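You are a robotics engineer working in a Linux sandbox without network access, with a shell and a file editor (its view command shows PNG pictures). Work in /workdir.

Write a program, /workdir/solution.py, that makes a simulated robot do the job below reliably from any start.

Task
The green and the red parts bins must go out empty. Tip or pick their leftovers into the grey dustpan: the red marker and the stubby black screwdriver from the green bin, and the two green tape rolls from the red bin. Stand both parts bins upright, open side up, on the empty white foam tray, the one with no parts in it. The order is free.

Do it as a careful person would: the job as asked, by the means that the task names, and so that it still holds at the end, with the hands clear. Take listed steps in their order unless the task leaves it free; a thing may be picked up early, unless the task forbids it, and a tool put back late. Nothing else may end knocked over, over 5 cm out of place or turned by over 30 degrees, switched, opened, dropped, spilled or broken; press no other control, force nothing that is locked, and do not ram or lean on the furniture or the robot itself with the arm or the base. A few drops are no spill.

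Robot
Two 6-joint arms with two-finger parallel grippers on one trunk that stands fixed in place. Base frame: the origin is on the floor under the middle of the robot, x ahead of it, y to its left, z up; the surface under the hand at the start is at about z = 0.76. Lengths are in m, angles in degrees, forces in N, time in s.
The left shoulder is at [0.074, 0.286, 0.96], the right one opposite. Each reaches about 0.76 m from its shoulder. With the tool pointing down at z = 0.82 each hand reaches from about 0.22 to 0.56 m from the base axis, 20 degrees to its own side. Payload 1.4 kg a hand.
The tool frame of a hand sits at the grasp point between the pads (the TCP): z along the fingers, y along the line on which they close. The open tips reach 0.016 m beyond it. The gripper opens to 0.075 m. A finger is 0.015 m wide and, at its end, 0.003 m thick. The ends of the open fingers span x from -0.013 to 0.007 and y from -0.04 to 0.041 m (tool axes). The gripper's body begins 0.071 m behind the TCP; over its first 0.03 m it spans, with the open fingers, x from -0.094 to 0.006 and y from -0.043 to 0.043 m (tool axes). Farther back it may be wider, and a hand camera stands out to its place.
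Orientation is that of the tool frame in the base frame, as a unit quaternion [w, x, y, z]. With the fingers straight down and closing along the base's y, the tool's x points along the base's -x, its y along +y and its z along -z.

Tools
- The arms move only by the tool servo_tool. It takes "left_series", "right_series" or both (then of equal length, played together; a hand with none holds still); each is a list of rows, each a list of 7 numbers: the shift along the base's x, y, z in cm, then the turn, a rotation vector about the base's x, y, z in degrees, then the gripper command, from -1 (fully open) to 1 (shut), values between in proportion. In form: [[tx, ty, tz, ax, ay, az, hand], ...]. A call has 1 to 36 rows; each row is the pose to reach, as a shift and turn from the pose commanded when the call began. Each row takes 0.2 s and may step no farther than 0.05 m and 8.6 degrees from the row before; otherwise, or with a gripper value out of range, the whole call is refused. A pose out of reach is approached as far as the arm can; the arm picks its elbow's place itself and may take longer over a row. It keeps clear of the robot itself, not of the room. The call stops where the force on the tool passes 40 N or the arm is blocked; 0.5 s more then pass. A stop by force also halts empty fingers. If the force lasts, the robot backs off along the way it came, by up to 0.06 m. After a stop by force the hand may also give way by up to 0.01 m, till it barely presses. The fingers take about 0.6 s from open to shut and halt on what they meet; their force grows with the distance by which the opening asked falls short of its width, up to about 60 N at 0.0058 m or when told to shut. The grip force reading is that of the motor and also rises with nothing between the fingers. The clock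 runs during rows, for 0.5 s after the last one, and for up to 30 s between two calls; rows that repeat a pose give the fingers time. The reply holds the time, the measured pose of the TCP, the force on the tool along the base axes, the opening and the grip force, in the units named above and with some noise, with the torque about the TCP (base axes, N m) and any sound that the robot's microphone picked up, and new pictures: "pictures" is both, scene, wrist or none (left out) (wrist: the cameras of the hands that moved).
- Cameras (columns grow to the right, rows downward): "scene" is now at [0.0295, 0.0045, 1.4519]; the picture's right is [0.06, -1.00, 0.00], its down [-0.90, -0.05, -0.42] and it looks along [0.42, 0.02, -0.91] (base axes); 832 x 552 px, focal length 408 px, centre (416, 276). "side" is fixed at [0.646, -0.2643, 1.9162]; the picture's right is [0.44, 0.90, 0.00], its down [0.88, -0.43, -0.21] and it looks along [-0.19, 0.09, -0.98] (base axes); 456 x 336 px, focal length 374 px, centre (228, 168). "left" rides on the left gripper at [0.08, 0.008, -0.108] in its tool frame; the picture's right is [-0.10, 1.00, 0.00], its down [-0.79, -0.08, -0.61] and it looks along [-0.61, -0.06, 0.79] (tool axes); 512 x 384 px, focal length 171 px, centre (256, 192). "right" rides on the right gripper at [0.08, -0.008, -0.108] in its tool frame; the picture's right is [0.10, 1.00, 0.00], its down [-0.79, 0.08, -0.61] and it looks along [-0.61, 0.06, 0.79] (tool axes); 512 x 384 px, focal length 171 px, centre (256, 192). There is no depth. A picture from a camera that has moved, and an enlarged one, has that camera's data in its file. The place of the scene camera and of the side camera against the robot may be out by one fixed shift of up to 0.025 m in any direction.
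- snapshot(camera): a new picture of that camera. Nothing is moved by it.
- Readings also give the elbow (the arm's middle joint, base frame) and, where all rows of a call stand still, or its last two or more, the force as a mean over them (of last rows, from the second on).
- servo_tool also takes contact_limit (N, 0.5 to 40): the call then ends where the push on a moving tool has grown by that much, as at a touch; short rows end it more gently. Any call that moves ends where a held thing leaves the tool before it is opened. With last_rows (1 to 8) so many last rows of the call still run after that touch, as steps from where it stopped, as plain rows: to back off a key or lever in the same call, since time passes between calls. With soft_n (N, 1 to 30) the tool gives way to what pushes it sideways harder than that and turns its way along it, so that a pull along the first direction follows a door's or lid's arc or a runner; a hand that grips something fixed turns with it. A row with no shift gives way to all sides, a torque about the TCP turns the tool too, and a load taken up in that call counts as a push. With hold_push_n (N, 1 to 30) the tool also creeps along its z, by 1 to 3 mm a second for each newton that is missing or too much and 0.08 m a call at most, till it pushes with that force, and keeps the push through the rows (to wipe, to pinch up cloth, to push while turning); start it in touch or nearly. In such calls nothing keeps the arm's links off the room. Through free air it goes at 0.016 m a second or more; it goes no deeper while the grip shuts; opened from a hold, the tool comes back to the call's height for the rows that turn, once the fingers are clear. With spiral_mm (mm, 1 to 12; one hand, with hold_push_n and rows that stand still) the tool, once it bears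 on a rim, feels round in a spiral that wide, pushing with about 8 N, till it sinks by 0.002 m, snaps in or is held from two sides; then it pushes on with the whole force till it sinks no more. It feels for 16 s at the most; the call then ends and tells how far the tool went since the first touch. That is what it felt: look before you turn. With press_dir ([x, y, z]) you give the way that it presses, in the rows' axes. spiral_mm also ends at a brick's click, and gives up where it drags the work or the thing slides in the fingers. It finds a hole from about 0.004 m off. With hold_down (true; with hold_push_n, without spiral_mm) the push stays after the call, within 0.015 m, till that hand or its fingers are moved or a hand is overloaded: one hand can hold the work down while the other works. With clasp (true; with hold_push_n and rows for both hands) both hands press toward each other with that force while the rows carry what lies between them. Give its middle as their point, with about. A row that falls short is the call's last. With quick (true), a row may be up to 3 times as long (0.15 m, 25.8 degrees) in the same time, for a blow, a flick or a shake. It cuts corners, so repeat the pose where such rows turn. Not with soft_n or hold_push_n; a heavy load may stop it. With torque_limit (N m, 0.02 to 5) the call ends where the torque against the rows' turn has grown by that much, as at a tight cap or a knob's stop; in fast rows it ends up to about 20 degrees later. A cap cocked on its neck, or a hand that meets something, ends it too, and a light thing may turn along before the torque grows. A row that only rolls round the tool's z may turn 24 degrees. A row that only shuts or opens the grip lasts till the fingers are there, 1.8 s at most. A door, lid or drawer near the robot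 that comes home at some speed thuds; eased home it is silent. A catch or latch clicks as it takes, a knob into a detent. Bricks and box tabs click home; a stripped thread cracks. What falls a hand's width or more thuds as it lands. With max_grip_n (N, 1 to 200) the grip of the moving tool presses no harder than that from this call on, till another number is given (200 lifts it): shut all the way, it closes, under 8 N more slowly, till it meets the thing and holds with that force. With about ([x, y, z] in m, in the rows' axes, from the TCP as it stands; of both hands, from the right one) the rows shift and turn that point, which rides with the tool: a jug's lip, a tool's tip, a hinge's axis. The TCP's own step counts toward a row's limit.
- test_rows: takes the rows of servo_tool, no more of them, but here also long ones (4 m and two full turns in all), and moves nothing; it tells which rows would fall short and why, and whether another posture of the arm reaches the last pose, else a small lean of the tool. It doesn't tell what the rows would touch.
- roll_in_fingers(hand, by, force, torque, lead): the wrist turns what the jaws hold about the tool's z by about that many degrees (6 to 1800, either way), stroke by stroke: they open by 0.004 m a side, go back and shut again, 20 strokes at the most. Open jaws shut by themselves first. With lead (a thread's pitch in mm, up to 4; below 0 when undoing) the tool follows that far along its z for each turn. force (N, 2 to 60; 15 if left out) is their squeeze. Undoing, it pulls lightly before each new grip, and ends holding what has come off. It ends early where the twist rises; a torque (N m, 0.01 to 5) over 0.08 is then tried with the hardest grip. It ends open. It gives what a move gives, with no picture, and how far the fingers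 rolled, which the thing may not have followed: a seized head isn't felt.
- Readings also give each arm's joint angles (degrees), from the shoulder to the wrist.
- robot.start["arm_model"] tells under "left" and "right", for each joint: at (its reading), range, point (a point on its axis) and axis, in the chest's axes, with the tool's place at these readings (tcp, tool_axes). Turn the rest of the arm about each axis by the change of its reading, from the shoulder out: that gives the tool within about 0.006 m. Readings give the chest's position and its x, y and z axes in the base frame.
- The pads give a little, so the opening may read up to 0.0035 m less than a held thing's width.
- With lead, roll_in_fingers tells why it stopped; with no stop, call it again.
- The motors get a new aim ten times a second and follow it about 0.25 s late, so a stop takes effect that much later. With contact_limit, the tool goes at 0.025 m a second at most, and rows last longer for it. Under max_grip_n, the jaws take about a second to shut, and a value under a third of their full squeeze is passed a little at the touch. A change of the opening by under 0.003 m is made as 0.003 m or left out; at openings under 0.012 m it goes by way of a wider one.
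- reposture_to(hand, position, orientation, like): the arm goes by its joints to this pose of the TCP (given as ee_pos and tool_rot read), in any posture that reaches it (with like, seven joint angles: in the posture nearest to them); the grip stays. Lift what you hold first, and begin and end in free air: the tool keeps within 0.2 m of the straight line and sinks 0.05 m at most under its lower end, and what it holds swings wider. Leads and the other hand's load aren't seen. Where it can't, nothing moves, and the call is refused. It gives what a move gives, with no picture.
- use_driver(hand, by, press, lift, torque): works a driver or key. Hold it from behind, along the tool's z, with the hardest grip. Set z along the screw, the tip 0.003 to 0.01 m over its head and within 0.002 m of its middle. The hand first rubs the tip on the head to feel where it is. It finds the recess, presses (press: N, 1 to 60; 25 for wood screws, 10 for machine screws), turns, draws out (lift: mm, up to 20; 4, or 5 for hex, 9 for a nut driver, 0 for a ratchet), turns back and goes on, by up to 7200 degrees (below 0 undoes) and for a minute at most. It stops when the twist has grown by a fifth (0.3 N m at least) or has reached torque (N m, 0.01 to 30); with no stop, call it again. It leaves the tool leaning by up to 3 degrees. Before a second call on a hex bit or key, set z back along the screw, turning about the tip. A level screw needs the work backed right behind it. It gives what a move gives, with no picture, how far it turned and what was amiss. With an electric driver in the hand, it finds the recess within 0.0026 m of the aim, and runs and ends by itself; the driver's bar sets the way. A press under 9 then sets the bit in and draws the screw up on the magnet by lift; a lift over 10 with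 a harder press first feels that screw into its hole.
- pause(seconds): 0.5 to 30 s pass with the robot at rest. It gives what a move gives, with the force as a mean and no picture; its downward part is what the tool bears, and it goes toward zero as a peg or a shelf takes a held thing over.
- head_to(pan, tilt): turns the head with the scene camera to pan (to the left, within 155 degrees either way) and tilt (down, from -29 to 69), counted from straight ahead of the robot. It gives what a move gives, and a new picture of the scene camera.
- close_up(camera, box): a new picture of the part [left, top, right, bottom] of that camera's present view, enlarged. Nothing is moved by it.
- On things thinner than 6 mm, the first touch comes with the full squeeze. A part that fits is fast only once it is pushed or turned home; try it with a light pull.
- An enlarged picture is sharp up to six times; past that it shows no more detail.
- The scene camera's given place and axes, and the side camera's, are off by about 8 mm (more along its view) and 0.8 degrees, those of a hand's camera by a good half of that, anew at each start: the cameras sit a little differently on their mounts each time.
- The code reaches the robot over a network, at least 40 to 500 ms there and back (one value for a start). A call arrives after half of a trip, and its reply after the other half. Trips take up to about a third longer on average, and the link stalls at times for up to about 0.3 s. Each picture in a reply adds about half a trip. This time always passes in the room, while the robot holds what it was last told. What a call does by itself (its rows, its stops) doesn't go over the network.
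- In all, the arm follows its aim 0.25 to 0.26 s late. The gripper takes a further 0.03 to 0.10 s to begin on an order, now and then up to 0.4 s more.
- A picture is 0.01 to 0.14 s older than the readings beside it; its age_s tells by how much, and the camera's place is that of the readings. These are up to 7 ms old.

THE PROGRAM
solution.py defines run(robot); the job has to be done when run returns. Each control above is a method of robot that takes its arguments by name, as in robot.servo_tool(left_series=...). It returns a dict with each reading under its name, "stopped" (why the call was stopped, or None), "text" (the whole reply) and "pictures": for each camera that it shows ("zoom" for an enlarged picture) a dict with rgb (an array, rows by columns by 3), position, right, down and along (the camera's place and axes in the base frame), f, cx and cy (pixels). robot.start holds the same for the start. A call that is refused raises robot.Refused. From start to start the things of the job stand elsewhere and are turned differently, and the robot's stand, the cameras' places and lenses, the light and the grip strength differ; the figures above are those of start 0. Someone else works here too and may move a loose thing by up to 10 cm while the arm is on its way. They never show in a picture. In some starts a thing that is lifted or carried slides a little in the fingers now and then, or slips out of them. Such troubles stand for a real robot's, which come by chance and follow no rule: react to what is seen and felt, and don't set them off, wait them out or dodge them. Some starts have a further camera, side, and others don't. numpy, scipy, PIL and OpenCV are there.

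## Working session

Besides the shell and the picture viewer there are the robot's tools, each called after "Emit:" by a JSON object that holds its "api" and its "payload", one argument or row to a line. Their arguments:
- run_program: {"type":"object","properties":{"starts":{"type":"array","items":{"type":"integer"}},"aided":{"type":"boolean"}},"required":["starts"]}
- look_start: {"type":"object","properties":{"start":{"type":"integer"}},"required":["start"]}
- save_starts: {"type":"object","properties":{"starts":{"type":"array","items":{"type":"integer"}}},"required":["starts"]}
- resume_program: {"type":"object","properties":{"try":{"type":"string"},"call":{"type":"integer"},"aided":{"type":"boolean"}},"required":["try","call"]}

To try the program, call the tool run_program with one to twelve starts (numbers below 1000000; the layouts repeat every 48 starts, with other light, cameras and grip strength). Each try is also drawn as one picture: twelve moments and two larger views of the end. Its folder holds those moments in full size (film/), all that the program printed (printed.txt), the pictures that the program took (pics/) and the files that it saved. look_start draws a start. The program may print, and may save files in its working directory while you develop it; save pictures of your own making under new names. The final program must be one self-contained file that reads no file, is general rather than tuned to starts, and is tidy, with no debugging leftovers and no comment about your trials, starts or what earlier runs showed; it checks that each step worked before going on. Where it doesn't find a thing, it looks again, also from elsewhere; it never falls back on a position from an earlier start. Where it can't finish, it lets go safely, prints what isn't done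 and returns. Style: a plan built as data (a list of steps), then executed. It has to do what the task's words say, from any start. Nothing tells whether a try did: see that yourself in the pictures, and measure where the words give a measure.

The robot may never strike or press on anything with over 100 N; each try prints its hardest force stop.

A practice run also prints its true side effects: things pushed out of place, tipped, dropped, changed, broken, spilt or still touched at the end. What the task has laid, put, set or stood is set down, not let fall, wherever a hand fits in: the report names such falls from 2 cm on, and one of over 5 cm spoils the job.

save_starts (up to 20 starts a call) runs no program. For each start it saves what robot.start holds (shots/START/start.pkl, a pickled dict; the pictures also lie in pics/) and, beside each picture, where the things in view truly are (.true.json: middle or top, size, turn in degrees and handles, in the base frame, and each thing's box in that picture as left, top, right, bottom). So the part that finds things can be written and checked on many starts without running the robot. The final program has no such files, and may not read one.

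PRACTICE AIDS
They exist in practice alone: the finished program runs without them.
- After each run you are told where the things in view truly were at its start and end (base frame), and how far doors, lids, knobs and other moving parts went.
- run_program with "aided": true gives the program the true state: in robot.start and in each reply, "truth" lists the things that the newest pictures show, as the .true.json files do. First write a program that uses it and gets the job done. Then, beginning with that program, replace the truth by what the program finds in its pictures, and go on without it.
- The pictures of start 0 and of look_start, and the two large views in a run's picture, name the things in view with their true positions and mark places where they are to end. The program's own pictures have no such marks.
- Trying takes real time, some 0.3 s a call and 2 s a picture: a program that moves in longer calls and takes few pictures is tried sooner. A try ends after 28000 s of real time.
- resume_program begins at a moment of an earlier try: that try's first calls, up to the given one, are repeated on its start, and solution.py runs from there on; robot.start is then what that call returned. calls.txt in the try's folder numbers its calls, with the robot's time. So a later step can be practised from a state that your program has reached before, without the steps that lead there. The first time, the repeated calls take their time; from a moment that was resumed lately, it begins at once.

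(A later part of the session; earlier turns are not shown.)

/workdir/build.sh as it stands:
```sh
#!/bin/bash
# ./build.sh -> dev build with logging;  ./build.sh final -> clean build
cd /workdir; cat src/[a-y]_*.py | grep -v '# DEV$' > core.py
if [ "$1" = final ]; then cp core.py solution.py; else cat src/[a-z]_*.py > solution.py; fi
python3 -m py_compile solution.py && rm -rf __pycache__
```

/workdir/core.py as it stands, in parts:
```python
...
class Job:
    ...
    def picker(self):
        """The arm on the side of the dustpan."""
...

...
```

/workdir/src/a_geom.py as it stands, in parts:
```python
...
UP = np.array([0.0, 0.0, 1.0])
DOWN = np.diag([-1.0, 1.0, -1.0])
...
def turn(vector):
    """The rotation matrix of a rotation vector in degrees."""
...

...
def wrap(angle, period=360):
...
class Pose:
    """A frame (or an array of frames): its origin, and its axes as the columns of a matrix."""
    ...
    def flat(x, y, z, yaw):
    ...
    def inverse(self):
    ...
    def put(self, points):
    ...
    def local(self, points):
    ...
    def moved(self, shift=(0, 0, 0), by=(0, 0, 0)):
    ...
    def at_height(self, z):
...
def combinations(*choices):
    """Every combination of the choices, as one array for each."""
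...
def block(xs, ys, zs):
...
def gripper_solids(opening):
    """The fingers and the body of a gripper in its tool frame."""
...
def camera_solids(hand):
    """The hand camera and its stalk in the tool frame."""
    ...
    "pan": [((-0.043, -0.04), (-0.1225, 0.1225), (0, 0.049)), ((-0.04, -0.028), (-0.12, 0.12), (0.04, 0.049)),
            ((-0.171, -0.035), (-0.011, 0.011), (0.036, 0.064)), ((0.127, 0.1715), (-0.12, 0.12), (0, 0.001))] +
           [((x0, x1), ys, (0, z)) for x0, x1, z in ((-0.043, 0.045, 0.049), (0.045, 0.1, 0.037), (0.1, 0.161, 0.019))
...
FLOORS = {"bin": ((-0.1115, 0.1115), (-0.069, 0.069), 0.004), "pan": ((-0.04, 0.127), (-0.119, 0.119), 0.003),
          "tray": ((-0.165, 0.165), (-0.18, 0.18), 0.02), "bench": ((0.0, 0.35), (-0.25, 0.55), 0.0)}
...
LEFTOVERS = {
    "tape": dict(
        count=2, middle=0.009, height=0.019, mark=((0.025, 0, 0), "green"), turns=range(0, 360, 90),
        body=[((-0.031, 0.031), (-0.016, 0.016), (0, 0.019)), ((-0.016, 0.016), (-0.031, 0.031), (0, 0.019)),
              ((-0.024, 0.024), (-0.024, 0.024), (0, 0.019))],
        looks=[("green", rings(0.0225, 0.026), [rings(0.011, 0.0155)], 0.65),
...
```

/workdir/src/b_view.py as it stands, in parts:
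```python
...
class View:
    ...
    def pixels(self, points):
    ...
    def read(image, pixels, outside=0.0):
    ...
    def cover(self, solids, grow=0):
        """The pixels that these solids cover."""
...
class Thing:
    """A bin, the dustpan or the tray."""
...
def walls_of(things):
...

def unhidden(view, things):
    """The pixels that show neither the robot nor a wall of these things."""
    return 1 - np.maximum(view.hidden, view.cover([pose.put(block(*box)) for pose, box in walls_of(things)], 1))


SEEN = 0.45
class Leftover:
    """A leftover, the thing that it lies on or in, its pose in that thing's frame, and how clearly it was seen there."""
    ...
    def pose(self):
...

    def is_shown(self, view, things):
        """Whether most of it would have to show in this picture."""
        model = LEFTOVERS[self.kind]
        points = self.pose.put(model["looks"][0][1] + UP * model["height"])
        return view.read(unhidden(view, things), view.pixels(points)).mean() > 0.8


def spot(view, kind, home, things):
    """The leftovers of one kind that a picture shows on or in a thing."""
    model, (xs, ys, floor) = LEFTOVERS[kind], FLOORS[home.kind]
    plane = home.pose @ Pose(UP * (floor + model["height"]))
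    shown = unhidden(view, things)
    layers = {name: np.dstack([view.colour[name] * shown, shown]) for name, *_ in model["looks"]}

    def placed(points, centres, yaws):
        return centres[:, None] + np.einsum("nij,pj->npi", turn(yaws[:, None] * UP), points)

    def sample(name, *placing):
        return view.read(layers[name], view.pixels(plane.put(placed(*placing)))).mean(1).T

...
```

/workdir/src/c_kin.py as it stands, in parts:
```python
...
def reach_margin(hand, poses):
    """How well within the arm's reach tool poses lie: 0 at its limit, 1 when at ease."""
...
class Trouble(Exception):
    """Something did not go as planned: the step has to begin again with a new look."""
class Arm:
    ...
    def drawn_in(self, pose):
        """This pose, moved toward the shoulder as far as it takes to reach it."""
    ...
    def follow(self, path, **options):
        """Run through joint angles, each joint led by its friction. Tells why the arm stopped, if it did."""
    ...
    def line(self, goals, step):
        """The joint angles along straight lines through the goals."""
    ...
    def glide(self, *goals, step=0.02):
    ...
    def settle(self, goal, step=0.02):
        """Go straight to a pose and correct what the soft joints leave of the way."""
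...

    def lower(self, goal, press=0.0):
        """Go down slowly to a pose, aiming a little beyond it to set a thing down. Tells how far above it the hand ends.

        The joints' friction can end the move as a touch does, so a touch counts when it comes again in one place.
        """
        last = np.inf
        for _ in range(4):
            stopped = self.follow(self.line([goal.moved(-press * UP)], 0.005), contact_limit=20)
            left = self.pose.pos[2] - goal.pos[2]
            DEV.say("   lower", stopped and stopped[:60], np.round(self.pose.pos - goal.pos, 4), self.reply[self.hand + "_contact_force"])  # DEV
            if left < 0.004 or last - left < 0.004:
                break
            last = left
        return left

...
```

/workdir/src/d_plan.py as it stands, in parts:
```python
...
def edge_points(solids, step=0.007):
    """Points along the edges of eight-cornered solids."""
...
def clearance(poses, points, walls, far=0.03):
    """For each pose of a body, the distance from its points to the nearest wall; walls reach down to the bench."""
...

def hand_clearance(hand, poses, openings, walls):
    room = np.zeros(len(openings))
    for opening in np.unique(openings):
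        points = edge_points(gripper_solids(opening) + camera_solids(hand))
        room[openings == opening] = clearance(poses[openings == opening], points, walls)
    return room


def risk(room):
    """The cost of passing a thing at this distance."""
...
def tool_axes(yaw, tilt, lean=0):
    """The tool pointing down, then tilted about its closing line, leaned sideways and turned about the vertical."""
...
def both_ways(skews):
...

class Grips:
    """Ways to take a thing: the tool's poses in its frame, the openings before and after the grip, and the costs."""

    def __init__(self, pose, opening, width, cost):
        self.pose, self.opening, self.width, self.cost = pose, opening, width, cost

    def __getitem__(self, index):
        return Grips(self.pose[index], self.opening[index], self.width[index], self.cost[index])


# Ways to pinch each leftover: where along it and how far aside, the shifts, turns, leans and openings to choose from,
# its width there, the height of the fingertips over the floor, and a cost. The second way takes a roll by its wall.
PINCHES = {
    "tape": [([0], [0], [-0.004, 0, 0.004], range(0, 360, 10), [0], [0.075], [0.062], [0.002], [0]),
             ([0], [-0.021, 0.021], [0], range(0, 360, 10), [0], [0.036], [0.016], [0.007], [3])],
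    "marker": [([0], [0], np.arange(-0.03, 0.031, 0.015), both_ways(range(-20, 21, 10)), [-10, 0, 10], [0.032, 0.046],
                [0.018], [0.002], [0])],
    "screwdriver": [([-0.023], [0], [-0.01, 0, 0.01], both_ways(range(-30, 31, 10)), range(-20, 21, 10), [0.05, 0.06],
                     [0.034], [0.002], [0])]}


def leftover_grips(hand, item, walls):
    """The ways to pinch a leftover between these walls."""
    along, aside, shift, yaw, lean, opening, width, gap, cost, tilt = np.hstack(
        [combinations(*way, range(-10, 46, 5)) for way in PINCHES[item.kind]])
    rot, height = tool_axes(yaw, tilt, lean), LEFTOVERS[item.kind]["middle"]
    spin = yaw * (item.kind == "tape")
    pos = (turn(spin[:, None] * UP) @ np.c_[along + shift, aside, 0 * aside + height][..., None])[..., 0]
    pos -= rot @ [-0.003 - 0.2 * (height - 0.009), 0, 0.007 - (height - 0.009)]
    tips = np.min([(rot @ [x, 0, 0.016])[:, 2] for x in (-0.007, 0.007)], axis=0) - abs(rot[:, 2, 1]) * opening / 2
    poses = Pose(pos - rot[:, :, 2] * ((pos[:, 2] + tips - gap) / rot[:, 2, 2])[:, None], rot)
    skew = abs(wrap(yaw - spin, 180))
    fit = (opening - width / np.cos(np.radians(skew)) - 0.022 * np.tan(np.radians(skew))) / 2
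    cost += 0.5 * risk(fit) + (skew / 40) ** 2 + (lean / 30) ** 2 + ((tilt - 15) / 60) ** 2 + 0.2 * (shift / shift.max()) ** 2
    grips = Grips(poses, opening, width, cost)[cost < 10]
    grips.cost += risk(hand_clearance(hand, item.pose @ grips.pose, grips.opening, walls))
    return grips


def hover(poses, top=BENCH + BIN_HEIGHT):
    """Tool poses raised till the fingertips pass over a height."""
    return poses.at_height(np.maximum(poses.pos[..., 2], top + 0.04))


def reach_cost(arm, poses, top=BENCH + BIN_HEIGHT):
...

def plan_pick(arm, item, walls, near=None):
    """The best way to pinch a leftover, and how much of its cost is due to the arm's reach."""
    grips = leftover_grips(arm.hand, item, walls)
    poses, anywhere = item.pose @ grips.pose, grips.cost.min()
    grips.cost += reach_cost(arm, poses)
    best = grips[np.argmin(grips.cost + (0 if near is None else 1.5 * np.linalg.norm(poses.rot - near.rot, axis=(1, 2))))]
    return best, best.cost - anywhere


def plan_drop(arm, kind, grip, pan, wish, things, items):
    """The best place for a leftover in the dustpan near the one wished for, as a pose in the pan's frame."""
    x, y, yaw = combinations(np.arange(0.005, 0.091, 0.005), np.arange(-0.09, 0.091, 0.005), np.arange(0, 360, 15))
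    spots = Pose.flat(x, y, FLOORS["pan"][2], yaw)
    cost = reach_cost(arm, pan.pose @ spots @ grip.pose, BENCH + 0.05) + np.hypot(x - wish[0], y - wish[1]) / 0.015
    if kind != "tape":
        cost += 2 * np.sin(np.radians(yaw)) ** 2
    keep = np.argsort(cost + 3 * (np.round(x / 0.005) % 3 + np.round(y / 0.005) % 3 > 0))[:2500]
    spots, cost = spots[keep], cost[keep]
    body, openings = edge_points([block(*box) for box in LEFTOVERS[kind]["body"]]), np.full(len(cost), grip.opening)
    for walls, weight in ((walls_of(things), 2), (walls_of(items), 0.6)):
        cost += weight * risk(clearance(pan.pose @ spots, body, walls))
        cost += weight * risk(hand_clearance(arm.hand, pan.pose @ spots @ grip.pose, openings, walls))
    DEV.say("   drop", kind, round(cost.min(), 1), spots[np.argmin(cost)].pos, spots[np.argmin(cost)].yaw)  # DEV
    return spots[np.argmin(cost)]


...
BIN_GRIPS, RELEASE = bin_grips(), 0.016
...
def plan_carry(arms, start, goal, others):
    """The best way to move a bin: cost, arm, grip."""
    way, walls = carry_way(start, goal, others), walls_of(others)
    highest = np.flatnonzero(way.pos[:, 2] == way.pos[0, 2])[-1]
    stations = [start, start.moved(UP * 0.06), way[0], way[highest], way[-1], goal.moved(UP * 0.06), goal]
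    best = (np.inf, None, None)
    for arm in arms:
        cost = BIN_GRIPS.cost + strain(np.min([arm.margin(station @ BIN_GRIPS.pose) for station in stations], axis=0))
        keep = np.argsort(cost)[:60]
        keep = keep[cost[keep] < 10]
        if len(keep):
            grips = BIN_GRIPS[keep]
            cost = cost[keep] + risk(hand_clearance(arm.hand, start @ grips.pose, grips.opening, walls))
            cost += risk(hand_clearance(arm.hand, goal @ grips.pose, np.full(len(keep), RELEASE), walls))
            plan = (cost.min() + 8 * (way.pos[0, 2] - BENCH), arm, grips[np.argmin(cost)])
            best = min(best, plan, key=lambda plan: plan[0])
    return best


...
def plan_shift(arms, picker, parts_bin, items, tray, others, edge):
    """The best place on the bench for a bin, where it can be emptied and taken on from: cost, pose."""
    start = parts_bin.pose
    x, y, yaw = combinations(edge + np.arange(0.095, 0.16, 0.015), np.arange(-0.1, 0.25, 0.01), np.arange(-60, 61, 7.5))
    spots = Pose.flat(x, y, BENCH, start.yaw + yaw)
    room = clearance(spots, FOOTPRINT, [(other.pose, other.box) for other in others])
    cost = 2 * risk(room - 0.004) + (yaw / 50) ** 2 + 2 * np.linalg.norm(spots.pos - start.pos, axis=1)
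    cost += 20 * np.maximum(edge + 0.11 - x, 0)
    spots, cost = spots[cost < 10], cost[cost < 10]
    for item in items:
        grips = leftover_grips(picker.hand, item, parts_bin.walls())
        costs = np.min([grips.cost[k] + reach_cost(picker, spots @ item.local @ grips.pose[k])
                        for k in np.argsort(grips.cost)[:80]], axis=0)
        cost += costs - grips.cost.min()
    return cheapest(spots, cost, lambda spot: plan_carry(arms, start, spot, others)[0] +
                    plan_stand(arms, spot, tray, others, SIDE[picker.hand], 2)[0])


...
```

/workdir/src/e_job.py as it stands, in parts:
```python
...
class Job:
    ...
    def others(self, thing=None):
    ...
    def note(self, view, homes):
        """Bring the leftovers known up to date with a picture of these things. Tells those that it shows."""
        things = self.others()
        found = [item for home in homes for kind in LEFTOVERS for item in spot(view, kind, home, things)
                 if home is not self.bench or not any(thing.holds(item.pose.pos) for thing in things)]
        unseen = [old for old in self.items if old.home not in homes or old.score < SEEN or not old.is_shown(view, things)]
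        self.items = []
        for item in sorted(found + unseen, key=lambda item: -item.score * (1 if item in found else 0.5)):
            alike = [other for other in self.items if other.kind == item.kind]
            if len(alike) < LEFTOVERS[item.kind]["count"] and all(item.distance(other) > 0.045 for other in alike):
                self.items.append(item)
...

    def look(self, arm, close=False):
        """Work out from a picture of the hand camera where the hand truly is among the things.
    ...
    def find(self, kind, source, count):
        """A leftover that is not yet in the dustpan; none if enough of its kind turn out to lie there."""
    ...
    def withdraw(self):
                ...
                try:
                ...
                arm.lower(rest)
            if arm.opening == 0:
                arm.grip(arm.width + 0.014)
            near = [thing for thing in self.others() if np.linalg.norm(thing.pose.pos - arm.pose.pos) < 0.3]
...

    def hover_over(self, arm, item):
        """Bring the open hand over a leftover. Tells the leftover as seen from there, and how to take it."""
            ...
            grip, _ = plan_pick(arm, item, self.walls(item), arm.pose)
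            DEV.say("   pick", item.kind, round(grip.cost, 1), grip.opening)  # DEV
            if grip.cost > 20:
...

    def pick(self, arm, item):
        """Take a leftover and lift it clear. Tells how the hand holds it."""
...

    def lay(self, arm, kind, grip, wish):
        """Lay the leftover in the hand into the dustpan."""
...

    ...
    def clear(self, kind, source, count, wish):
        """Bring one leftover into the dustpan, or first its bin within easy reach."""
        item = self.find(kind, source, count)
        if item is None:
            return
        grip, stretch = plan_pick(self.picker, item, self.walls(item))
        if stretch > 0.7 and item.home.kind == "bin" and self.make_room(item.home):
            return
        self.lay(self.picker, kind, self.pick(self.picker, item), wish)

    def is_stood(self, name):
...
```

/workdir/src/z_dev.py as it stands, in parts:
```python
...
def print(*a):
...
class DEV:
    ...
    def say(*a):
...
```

```bash
cd /workdir; python3 - <<'E'
def sub(f,a,b):
    s=open(f).read(); assert s.count(a)==1,(f,a,s.count(a)); open(f,'w').write(s.replace(a,b))
sub('src/a_geom.py',''', ((0.127, 0.1715), (-0.12, 0.12), (0, 0.001))] +''','''] +''')
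f='src/b_view.py'
s=open(f).read(); i=s.index('def unhidden'); j=s.index('SEEN = ')
s=s[:i]+'''def floor_in_view(view, home, things):
    """The pixels that show a thing's floor, or what lies on it."""
    xs, ys, floor = FLOORS[home.kind]
    walls = view.cover([pose.put(block(*box)) for pose, box in walls_of(things)], 1)
    return view.cover([home.pose.put(block(xs, ys, [floor]))]) * (1 - np.maximum(view.hidden, walls))


'''+s[j:]
s=s.replace('''    def is_shown(self, view, things):
        """Whether most of it would have to show in this picture."""''','''    def part_shown(self, view, things):
        """How much of it would have to show in this picture."""''')
s=s.replace("return view.read(unhidden(view, things), view.pixels(points)).mean() > 0.8","return view.read(floor_in_view(view, self.home, things), view.pixels(points)).mean()")
s=s.replace("shown = unhidden(view, things)","shown = floor_in_view(view, home, things)")
open(f,'w').write(s)

f='src/d_plan.py'
s=open(f).read(); i=s.index('class Grips:'); j=s.index('def hover(')
s=s[:i]+'''class Grips:
    """Ways to take a thing: the tool's poses in its frame, the openings before and after the grip, and the costs.

    Where there is a stroke, the fingers don't grip but rake the thing that far along its y.
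    """

    def __init__(self, pose, opening, width, cost, stroke=0):
        self.pose, self.opening, self.width, self.cost, self.stroke = pose, opening, width, cost, stroke

    def __getitem__(self, index):
        return Grips(self.pose[index], self.opening[index], self.width[index], self.cost[index], self.stroke)


# The ways to pinch each leftover: where along it and how far aside, its width there, the height of the fingertips
# and a cost; then the shifts, turns, leans and openings to choose from. The second way takes a roll by its wall.
Pinch = namedtuple("Pinch", "along aside width gap cost shift yaw lean opening")
PINCHES = {
    "tape": [Pinch(0, 0, 0.062, 0.002, 0, [-0.004, 0, 0.004], range(0, 360, 10), 0, 0.075),
             Pinch(0, [-0.021, 0.021], 0.016, 0.007, 3, 0, range(0, 360, 10), 0, 0.036)],
    "marker": [Pinch(0, 0, 0.018, 0.002, 0, [-0.03, -0.015, 0, 0.015, 0.03], both_ways(range(-20, 21, 10)),
                     [-10, 0, 10], [0.032, 0.046])],
    "screwdriver": [Pinch(-0.023, 0, 0.034, 0.002, 0, [-0.01, 0, 0.01], both_ways(range(-30, 31, 10)),
                          range(-20, 21, 10), [0.05, 0.06])]}


def pinches(hand, item, walls):
    """The ways to pinch a leftover between these walls."""
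    along, aside, width, gap, cost, shift, yaw, lean, opening, tilt = np.hstack(
        [combinations(*pinch, range(-10, 46, 5)) for pinch in PINCHES[item.kind]])
    rot, height = tool_axes(yaw, tilt, lean), LEFTOVERS[item.kind]["middle"]
    spin = yaw * (item.kind == "tape")
    pos = (turn(spin[:, None] * UP) @ np.c_[along + shift, aside, 0 * aside + height][..., None])[..., 0]
    pos -= rot @ [-0.003 - 0.2 * (height - 0.009), 0, 0.007 - (height - 0.009)]
    tips = np.min([(rot @ [x, 0, 0.016])[:, 2] for x in (-0.007, 0.007)], axis=0) - abs(rot[:, 2, 1]) * opening / 2
    poses = Pose(pos - rot[:, :, 2] * ((pos[:, 2] + tips - gap) / rot[:, 2, 2])[:, None], rot)
    skew = abs(wrap(yaw - spin, 180))
    fit = (opening - width / np.cos(np.radians(skew)) - 0.022 * np.tan(np.radians(skew))) / 2
    cost += 0.5 * risk(fit) + (skew / 40) ** 2 + (lean / 30) ** 2 + ((tilt - 15) / 60) ** 2
    grips = Grips(poses, opening, width, cost + 0.2 * (shift / shift.max()) ** 2)[cost < 10]
    grips.cost += risk(hand_clearance(hand, item.pose @ grips.pose, grips.opening, walls))
    return grips


def rakes(hand, item, walls):
    """The ways to set the shut fingers behind a leftover, so as to draw it away from a wall."""
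    pinch, steps = PINCHES[item.kind][0], np.arange(0.01, 0.07, 0.01)
    side = max((1, -1), key=lambda side: clearance(item.pose[None], block([pinch.along], side * steps, [0]), walls)[0])
    short, shift, yaw, lean, tilt = combinations(np.arange(-0.004, pinch.width / 2 + 0.008, 0.003), pinch.shift[::2],
                                                 range(0, 360, 15), range(-30, 31, 15), range(0, 31, 10))
    rot, shut = tool_axes(yaw, tilt, lean), np.zeros(len(yaw))
    tips = rot @ block([-0.007, 0.007], [-0.003, 0.003], [0.016]).T
    poses = Pose(np.c_[pinch.along + shift, side * (short - pinch.width / 2 - (side * tips[:, 1]).max(1)),
                       0.003 - tips[:, 2].min(1)], rot)
    cost = 4 + (short + 0.004) / 0.002 + (lean / 40) ** 2 + (shift / 0.03) ** 2
    grips = Grips(poses, shut, shut, cost, side * (0.035 - 0.3 * pinch.width / 2))
    grips = grips[hand_clearance(hand, item.pose @ grips.pose, shut, walls) > 0.002]
    grips.cost += risk(hand_clearance(hand, item.pose @ grips.pose.moved([0, grips.stroke, 0]), grips.opening, walls))
    return grips


def leftover_grips(hand, item, walls):
    """The ways to pinch a leftover or, if the fingers have no room for that, to rake it free."""
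    grips = pinches(hand, item, walls)
    if grips.cost.min() > 20 and item.kind != "tape":
        strokes = rakes(hand, item, walls)
        return strokes if len(strokes.cost) else grips
    return grips


'''+s[j:]
s=s.replace("np.arange(0.005, 0.091, 0.005), np.arange(-0.09","np.arange(0.005, 0.096, 0.005), np.arange(-0.09")
open(f,'w').write(s)

f='src/e_job.py'
sub(f,'''        unseen = [old for old in self.items if old.home not in homes or old.score < SEEN or not old.is_shown(view, things)]
''','''        unseen = [old for old in self.items if old.home not in homes or old.score < SEEN or old.part_shown(view, things) < 0.7]
''')
s=open(f).read(); i=s.index('    def pick(self'); j=s.index('    def lay(self')
s=s[:i]+'''    def reach_for(self, arm, item):
        """Bring the fingers down to just above a leftover. Tells the leftover, where it lies and how to take it."""
        item, grip = self.hover_over(arm, item)
        above = UP * (2 * LEFTOVERS[item.kind]["middle"] + 0.011)
        if arm.lower((item.pose @ grip.pose).moved(above)) > 0.01:
            raise Trouble("the hand met something on its way down")
        view, across = self.look(arm, close=True), arm.pose.rot[:, 1] * [1, 1, 0]
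        offsets = [new.pose.pos - item.pose.pos for new in spot(view, item.kind, item.home, self.others())]
        offsets = [offset @ across for offset in offsets if np.linalg.norm(offset) < 0.04 and abs(offset @ across) < 0.01]
        DEV.say("   close", np.round(offsets, 4), round(item.part_shown(view, self.others()), 2))  # DEV
        if not offsets and item.part_shown(view, self.others()) > 0.6:
            raise Trouble(f"the {item.kind} is not where it was")
        place = item.pose.moved(across * offsets[0]) if offsets and not grip.stroke else item.pose
        arm.settle((place @ grip.pose).moved(above), 0.005)
        return item, place, grip

    def rake(self, arm, place, grip):
        """Draw a leftover away from a wall with the shut fingers."""
        arm.lower(place @ grip.pose, tries=1)
        end = (place @ grip.pose).moved(grip.stroke * place.rot[:, 1])
        arm.follow(arm.line([end.at_height(max(end.pos[2], arm.pose.pos[2] - 0.005))], 0.004), contact_limit=20)

    def pick(self, arm, item, place, grip):
        """Take a leftover and lift it clear. Tells how the hand holds it."""
        if arm.lower(place @ grip.pose) > 0.007:
            raise Trouble(f"the fingers came down on the {item.kind}")
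        self.refuge = (hover(arm.pose), arm.pose)
        arm.grip(0, 25)
        DEV.say("   width", arm.width)  # DEV
        if abs(arm.width - grip.width) > 0.006:
            arm.grip(grip.opening)
            raise Trouble(f"the fingers missed the {item.kind}")
        self.items.remove(item)
        held = place.inverse() @ arm.pose
        held = held.moved(held.rot[:, 1] * ((grip.pose.pos - held.pos) @ held.rot[:, 1]))
        arm.glide(arm.drawn_in(hover(arm.pose)), step=0.012)
        return Grips(held, min(grip.width + 0.014, arm.WIDEST), grip.width, 0)

'''+s[j:]
s=s.replace('''        self.lay(self.picker, kind, self.pick(self.picker, item), wish)
''','''        item, place, grip = self.reach_for(arm, item)
        if grip.stroke:
            self.rake(arm, place, grip)
        else:
            self.lay(arm, kind, self.pick(arm, item, place, grip), wish)
''').replace('''        item = self.find(kind, source, count)
        if item is None:
            return
        grip, stretch = plan_pick(self.picker, item, self.walls(item))
''','''        arm, item = self.picker, self.find(kind, source, count)
        if item is None:
            return
        _, stretch = plan_pick(arm, item, self.walls(item))
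''').replace('''"""Bring one leftover into the dustpan, or first its bin within easy reach."""''','''"""Bring one leftover into the dustpan; or first its bin within easy reach, or itself away from a wall."""''')
s=s.replace('''DEV.say("   pick", item.kind, round(grip.cost, 1), grip.opening)''','''DEV.say("   pick", item.kind, round(grip.cost, 1), grip.opening, grip.stroke)''')
s=s.replace('''            if arm.opening == 0:
                arm.grip(arm.width + 0.014)''','''            if arm.opening == 0 and arm.width > 0.0012:
                arm.grip(arm.width + 0.014)''')
open(f,'w').write(s)
f='src/c_kin.py'
sub(f,'''def lower(self, goal, press=0.0):''','''def lower(self, goal, press=0.0, tries=4):''')
sub(f,'''        last = np.inf
        for _ in range(4):''','''        last = np.inf
        for _ in range(tries):''')
E
./build.sh; cd tmp; cat > cov.py <<'E'
from dev import *
import time
b=Thing('b','bin','red',Pose.flat(.45,.1,.76,0))
def show(kind,u,v,yaw):
    it=Leftover(kind,b,Pose.flat(u,v,.004,yaw),1); t=time.time(); G=leftover_grips("left",it,b.walls()); g=G[np.argmin(G.cost)]; p=it.local@g.pose
    Gr=G.cost+reach_cost(ARM,it.pose@G.pose); h=G[np.argmin(Gr)]; q=it.local@h.pose
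    f=lambda p:(p.pos,Rotation.from_matrix(p.rot@DOWN).as_euler('ZXY',degrees=True).round())
    print(kind,u,v,yaw,f'cost {g.cost:.1f} stroke {g.stroke:.3f}',*f(p),f'| reach {Gr.min():.1f}',*f(q),f'{time.time()-t:.1f}s')
class ARM:
    hand='left'; margin=staticmethod(lambda p: reach_margin('left',p))
for v in (.04,.045,.05,.055,.06,-.05,-.06): show('marker',-.02,v,0)
for u in (-.075,-.085,-.094,.085,.094): show('screwdriver',u,0,90)
for v in (.04,.051,-.051): show('screwdriver',0,v,0)
show('screwdriver',-.06,.02,45); show('screwdriver',-.093,-.02,90); show('screwdriver',-.06,.051,0); show('screwdriver',.06,.051,180)
E
python3 cov.py
```

```text
marker -0.02 0.04 0 cost 2.1 stroke 0.000 [0.026 0.035 0.025] [170. -10. -45.] | reach 53.6 [0.026 0.035 0.025] [170. -10. -45.] 0.2s
marker -0.02 0.045 0 cost 8.1 stroke -0.032 [-0.02   0.059  0.023] [-90.   0.   0.] | reach 8.1 [-0.02   0.059  0.023] [-90.   0.   0.] 0.7s
marker -0.02 0.05 0 cost 7.2 stroke -0.032 [0.01  0.058 0.022] [-0. 30.  0.] | reach 11.4 [-0.02   0.058  0.023] [-90.   0.   0.] 0.5s
marker -0.02 0.055 0 cost 12.3 stroke -0.032 [-0.02   0.06   0.023] [-90.   0.   0.] | reach 12.3 [-0.02   0.06   0.023] [-90.   0.   0.] 0.5s
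marker -0.02 0.06 0 cost 64.1 stroke -0.032 [0.01  0.056 0.022] [-0. 30.  0.] | reach 115.6 [0.01  0.056 0.022] [-0. 30.  0.] 0.5s
marker -0.02 -0.05 0 cost 7.2 stroke 0.032 [ 0.01  -0.058  0.022] [ -0. -30.   0.] | reach 7.2 [ 0.01  -0.058  0.022] [ -0. -30.   0.] 0.5s
marker -0.02 -0.06 0 cost 64.1 stroke 0.032 [ 0.01  -0.058  0.024] [-165.   30.  -30.] | reach 64.1 [ 0.01  -0.056  0.022] [ -0. -30.   0.] 0.5s
screwdriver -0.075 0 90 cost 2.0 stroke 0.000 [-0.071 -0.029  0.03 ] [ 90.  20. -10.] | reach 53.5 [-0.071 -0.029  0.03 ] [ 90.  20. -10.] 0.1s
screwdriver -0.085 0 90 cost 13.2 stroke -0.030 [-0.095 -0.013  0.023] [-0.  0.  0.] | reach 13.2 [-0.095 -0.013  0.023] [-0.  0.  0.] 0.5s
screwdriver -0.094 0 90 cost 17.7 stroke -0.030 [-0.095 -0.013  0.023] [-0.  0.  0.] | reach 17.7 [-0.095 -0.013  0.023] [-0.  0.  0.] 0.5s
screwdriver 0.085 0 90 cost 8.1 stroke 0.030 [ 0.099 -0.033  0.023] [ 90. -15.  -0.] | reach 8.7 [ 0.099 -0.033  0.023] [ 90. -15.  -0.] 0.5s
screwdriver 0.094 0 90 cost 0.9 stroke 0.000 [ 0.094 -0.028  0.023] [ 90.   0. -10.] | reach 52.4 [ 0.094 -0.028  0.023] [ 90.   0. -10.] 0.1s
screwdriver 0 0.04 0 cost 2.5 stroke 0.000 [-0.014  0.034  0.031] [170. -20. -25.] | reach 53.3 [-0.029  0.036  0.03 ] [  0.  20. -10.] 0.1s
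screwdriver 0 0.051 0 cost 15.4 stroke -0.030 [-0.033  0.058  0.023] [-90.   0.   0.] | reach 15.4 [-0.033  0.058  0.023] [-90.   0.   0.] 0.5s
screwdriver 0 -0.051 0 cost 15.4 stroke 0.030 [-0.033 -0.058  0.023] [90.  0.  0.] | reach 66.9 [-0.033 -0.058  0.023] [90.  0.  0.] 0.5s
screwdriver -0.06 0.02 45 cost 4.6 stroke -0.030 [-0.087  0.029  0.023] [-0. 15. -0.] | reach 4.8 [-0.087  0.029  0.023] [-0. 15. -0.] 0.5s
screwdriver -0.093 -0.02 90 cost 17.1 stroke -0.030 [-0.097 -0.033  0.023] [ -0. -15.  -0.] | reach 17.1 [-0.097 -0.033  0.023] [ -0. -15.  -0.] 0.5s
screwdriver -0.06 0.051 0 cost 15.6 stroke -0.030 [-0.073  0.058  0.023] [-90. -15.   0.] | reach 16.5 [-0.073  0.058  0.023] [-90. -15.   0.] 0.5s
screwdriver 0.06 0.051 180 cost 10.6 stroke 0.030 [0.093 0.058 0.022] [180. -30.   0.] | reach 15.5 [0.073 0.058 0.023] [-90.  15.   0.] 0.6s
```

```bash
cd /workdir; python3 - <<'E'
def sub(f,a,b):
    s=open(f).read(); assert s.count(a)==1,(f,a,s.count(a)); open(f,'w').write(s.replace(a,b))
f='src/d_plan.py'
sub(f,'''def hand_clearance(hand, poses, openings, walls):
    room = np.zeros(len(openings))
    for opening in np.unique(openings):
        points = edge_points(gripper_solids(opening) + camera_solids(hand))
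''','''def hand_clearance(hand, poses, openings, walls, astride=False):
    """The same for a hand. Unless it is to be astride a wall, the gap between its fingertips counts as part of it."""
    room = np.zeros(len(openings))
    for opening in np.unique(openings):
        gap = [] if astride else [block([0, 0], [-opening / 2, opening / 2], [0.016, 0.016])]
        points = edge_points(gripper_solids(opening) + camera_solids(hand) + gap)
''')
sub(f,'''start @ grips.pose, grips.opening, walls))''','''start @ grips.pose, grips.opening, walls, True))''')
sub(f,'''np.full(len(keep), RELEASE), walls))''','''np.full(len(keep), RELEASE), walls, True))''')
s=open(f).read(); i=s.index('def rakes('); j=s.index('def hover(')
s=s[:i]+'''def rakes(hand, item, walls):
    """The ways to set the shut fingers behind a leftover, so as to draw it away from a wall."""
    pinch, steps = PINCHES[item.kind][0], np.arange(0.01, 0.07, 0.01)
    side = max((1, -1), key=lambda side: clearance(item.pose[None], block([pinch.along], side * steps, [0]), walls)[0])
    short, shift, yaw, lean, tilt = combinations(np.arange(-0.004, pinch.width / 2 + 0.009, 0.003), pinch.shift[::2],
                                                 range(0, 360, 15), range(-30, 31, 15), range(0, 31, 10))
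    rot, shut = tool_axes(yaw, tilt, lean), np.zeros(len(yaw))
    tips = rot @ block([-0.007, 0.007], [-0.003, 0.003], [0.016]).T
    poses = Pose(np.c_[pinch.along + shift, side * (short - pinch.width / 2 - (side * tips[:, 1]).max(1)),
                       0.003 - tips[:, 2].min(1)], rot)
    grips = Grips(poses, shut, shut, 8 + short / 0.003 + (lean / 40) ** 2 + (shift / 0.03) ** 2, side * 0.028)
    grips = grips[hand_clearance(hand, item.pose @ grips.pose, shut, walls) > 0.002]
    grips.cost += risk(hand_clearance(hand, item.pose @ grips.pose.moved([0, grips.stroke, 0]), grips.opening, walls))
    return grips


def leftover_grips(hand, item, walls):
    """The ways to pinch a leftover and, if most of them have no room, the ways to rake it free."""
    ways = [pinches(hand, item, walls)]
    if item.kind != "tape" and np.mean(ways[0].cost < 20) < 0.05:
        ways.append(rakes(hand, item, walls))
    return [grips for grips in ways if len(grips.cost)]


'''+s[j:]
i=s.index('def plan_pick('); j=s.index('def plan_drop(')
s=s[:i]+'''def plan_pick(arm, item, walls, near=None):
    """The best way to get hold of a leftover, and how much of its cost is due to the arm's reach."""
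    choices, anywhere = [], np.inf
    for grips in leftover_grips(arm.hand, item, walls):
        poses, anywhere = item.pose @ grips.pose, min(anywhere, grips.cost.min())
        grips.cost += reach_cost(arm, poses)
        change = 0 if near is None else 1.5 * np.linalg.norm(poses.rot - near.rot, axis=(1, 2))
        choices.append(grips[np.argmin(grips.cost + change)])
    best = min(choices, key=lambda grip: grip.cost)
    return best, best.cost - anywhere


'''+s[j:]
s=s.replace('''        grips = leftover_grips(picker.hand, item, parts_bin.walls())
        costs = np.min([grips.cost[k] + reach_cost(picker, spots @ item.local @ grips.pose[k])
                        for k in np.argsort(grips.cost)[:80]], axis=0)
        cost += costs - grips.cost.min()''','''        costs = np.min([grips.cost[k] + reach_cost(picker, spots @ item.local @ grips.pose[k])
                        for grips in leftover_grips(picker.hand, item, parts_bin.walls())
                        for k in np.argsort(grips.cost)[:150]], axis=0)
        cost += costs - costs.min()''')
open(f,'w').write(s)
E
./build.sh; cd tmp; cat > cov.py <<'E'
from dev import *
import time
class ARM:
    hand='left'; margin=staticmethod(lambda p: reach_margin('left',p))
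def show(kind,u,v,yaw,Y):
    b=Thing('b','bin','red',Pose.flat(.42,.06,.76,Y))
    it=Leftover(kind,b,Pose.flat(u,v,.004,yaw),1); t=time.time(); g,st=plan_pick(ARM,it,b.walls()); fr=np.mean(pinches('left',it,b.walls()).cost<20)
    return f'{g.cost:5.1f}{"R" if g.stroke else " "}st{st:4.1f} fr{fr:.2f}'
cases=[('marker',-.02,v,0) for v in (0,.03,.04,.05,.06,-.04,-.05,-.06)]+[('screwdriver',u,0,90) for u in (.065,0,-.06,-.075,-.085,-.094,.085,.094)]+[('screwdriver',0,v,0) for v in (.04,.051,-.051)]+[('screwdriver',-.06,.02,45),('screwdriver',.06,.051,180),('tape',.078,0,0),('tape',.078,.037,0),('tape',-.078,.037,0),('tape',-.078,-.037,0)]
for c in cases: print(*c,' | '.join(show(*c,Y) for Y in (0,180)))
E
python3 cov.py
```

```text
marker -0.02 0 0   0.5 st 0.4 fr0.20 |   0.1 st 0.0 fr0.20
marker -0.02 0.03 0   1.1 st 0.2 fr0.05 |   0.9 st 0.0 fr0.05
marker -0.02 0.04 0   7.0Rst 4.9 fr0.00 |   2.1 st 0.0 fr0.00
marker -0.02 0.05 0  11.1Rst 1.9 fr0.00 |   9.2Rst 0.0 fr0.00
marker -0.02 0.06 0  14.0Rst 1.1 fr0.00 |  12.9Rst 0.0 fr0.00
marker -0.02 -0.04 0  12.2Rst10.3 fr0.00 |   1.9 st 0.0 fr0.00
marker -0.02 -0.05 0   9.2Rst 0.0 fr0.00 |  11.2Rst 1.9 fr0.00
marker -0.02 -0.06 0  13.6Rst 0.7 fr0.00 |  14.0Rst 1.1 fr0.00
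screwdriver 0.065 0 90   2.1 st 1.3 fr0.02 |   0.8 st 0.0 fr0.02
screwdriver 0 0 90   1.6 st 1.2 fr0.06 |   0.5 st 0.0 fr0.06
screwdriver -0.06 0 90   2.7 st 2.0 fr0.02 |   0.8 st 0.0 fr0.02
screwdriver -0.075 0 90   8.9Rst 6.9 fr0.00 |   2.0 st 0.0 fr0.00
screwdriver -0.085 0 90  12.9Rst 0.0 fr0.00 |  16.2Rst 3.3 fr0.00
screwdriver -0.094 0 90  15.9Rst 0.0 fr0.00 |  54.2 st38.3 fr0.00
screwdriver 0.085 0 90  15.1Rst 5.3 fr0.00 |  10.1Rst 0.4 fr0.00
screwdriver 0.094 0 90  54.2 st41.4 fr0.00 |  13.1Rst 0.4 fr0.00
screwdriver 0 0.04 0  10.1Rst 7.6 fr0.00 |   2.5 st 0.0 fr0.00
screwdriver 0 0.051 0  14.3Rst 0.0 fr0.00 |  54.1 st39.8 fr0.00
screwdriver 0 -0.051 0  54.1 st39.8 fr0.00 |  14.3Rst 0.0 fr0.00
screwdriver -0.06 0.02 45   7.5Rst 0.3 fr0.00 |  54.2 st47.0 fr0.00
screwdriver 0.06 0.051 180  14.4Rst 3.0 fr0.00 |  11.4Rst 0.0 fr0.00
tape 0.078 0 0   1.1 st 0.2 fr0.03 |   0.9 st 0.0 fr0.03
tape 0.078 0.037 0   3.6 st 0.3 fr0.01 |   3.5 st 0.1 fr0.01
tape -0.078 0.037 0   3.5 st 0.0 fr0.01 |   3.7 st 0.2 fr0.01
tape -0.078 -0.037 0   3.5 st 0.0 fr0.01 |   3.7 st 0.2 fr0.01
```

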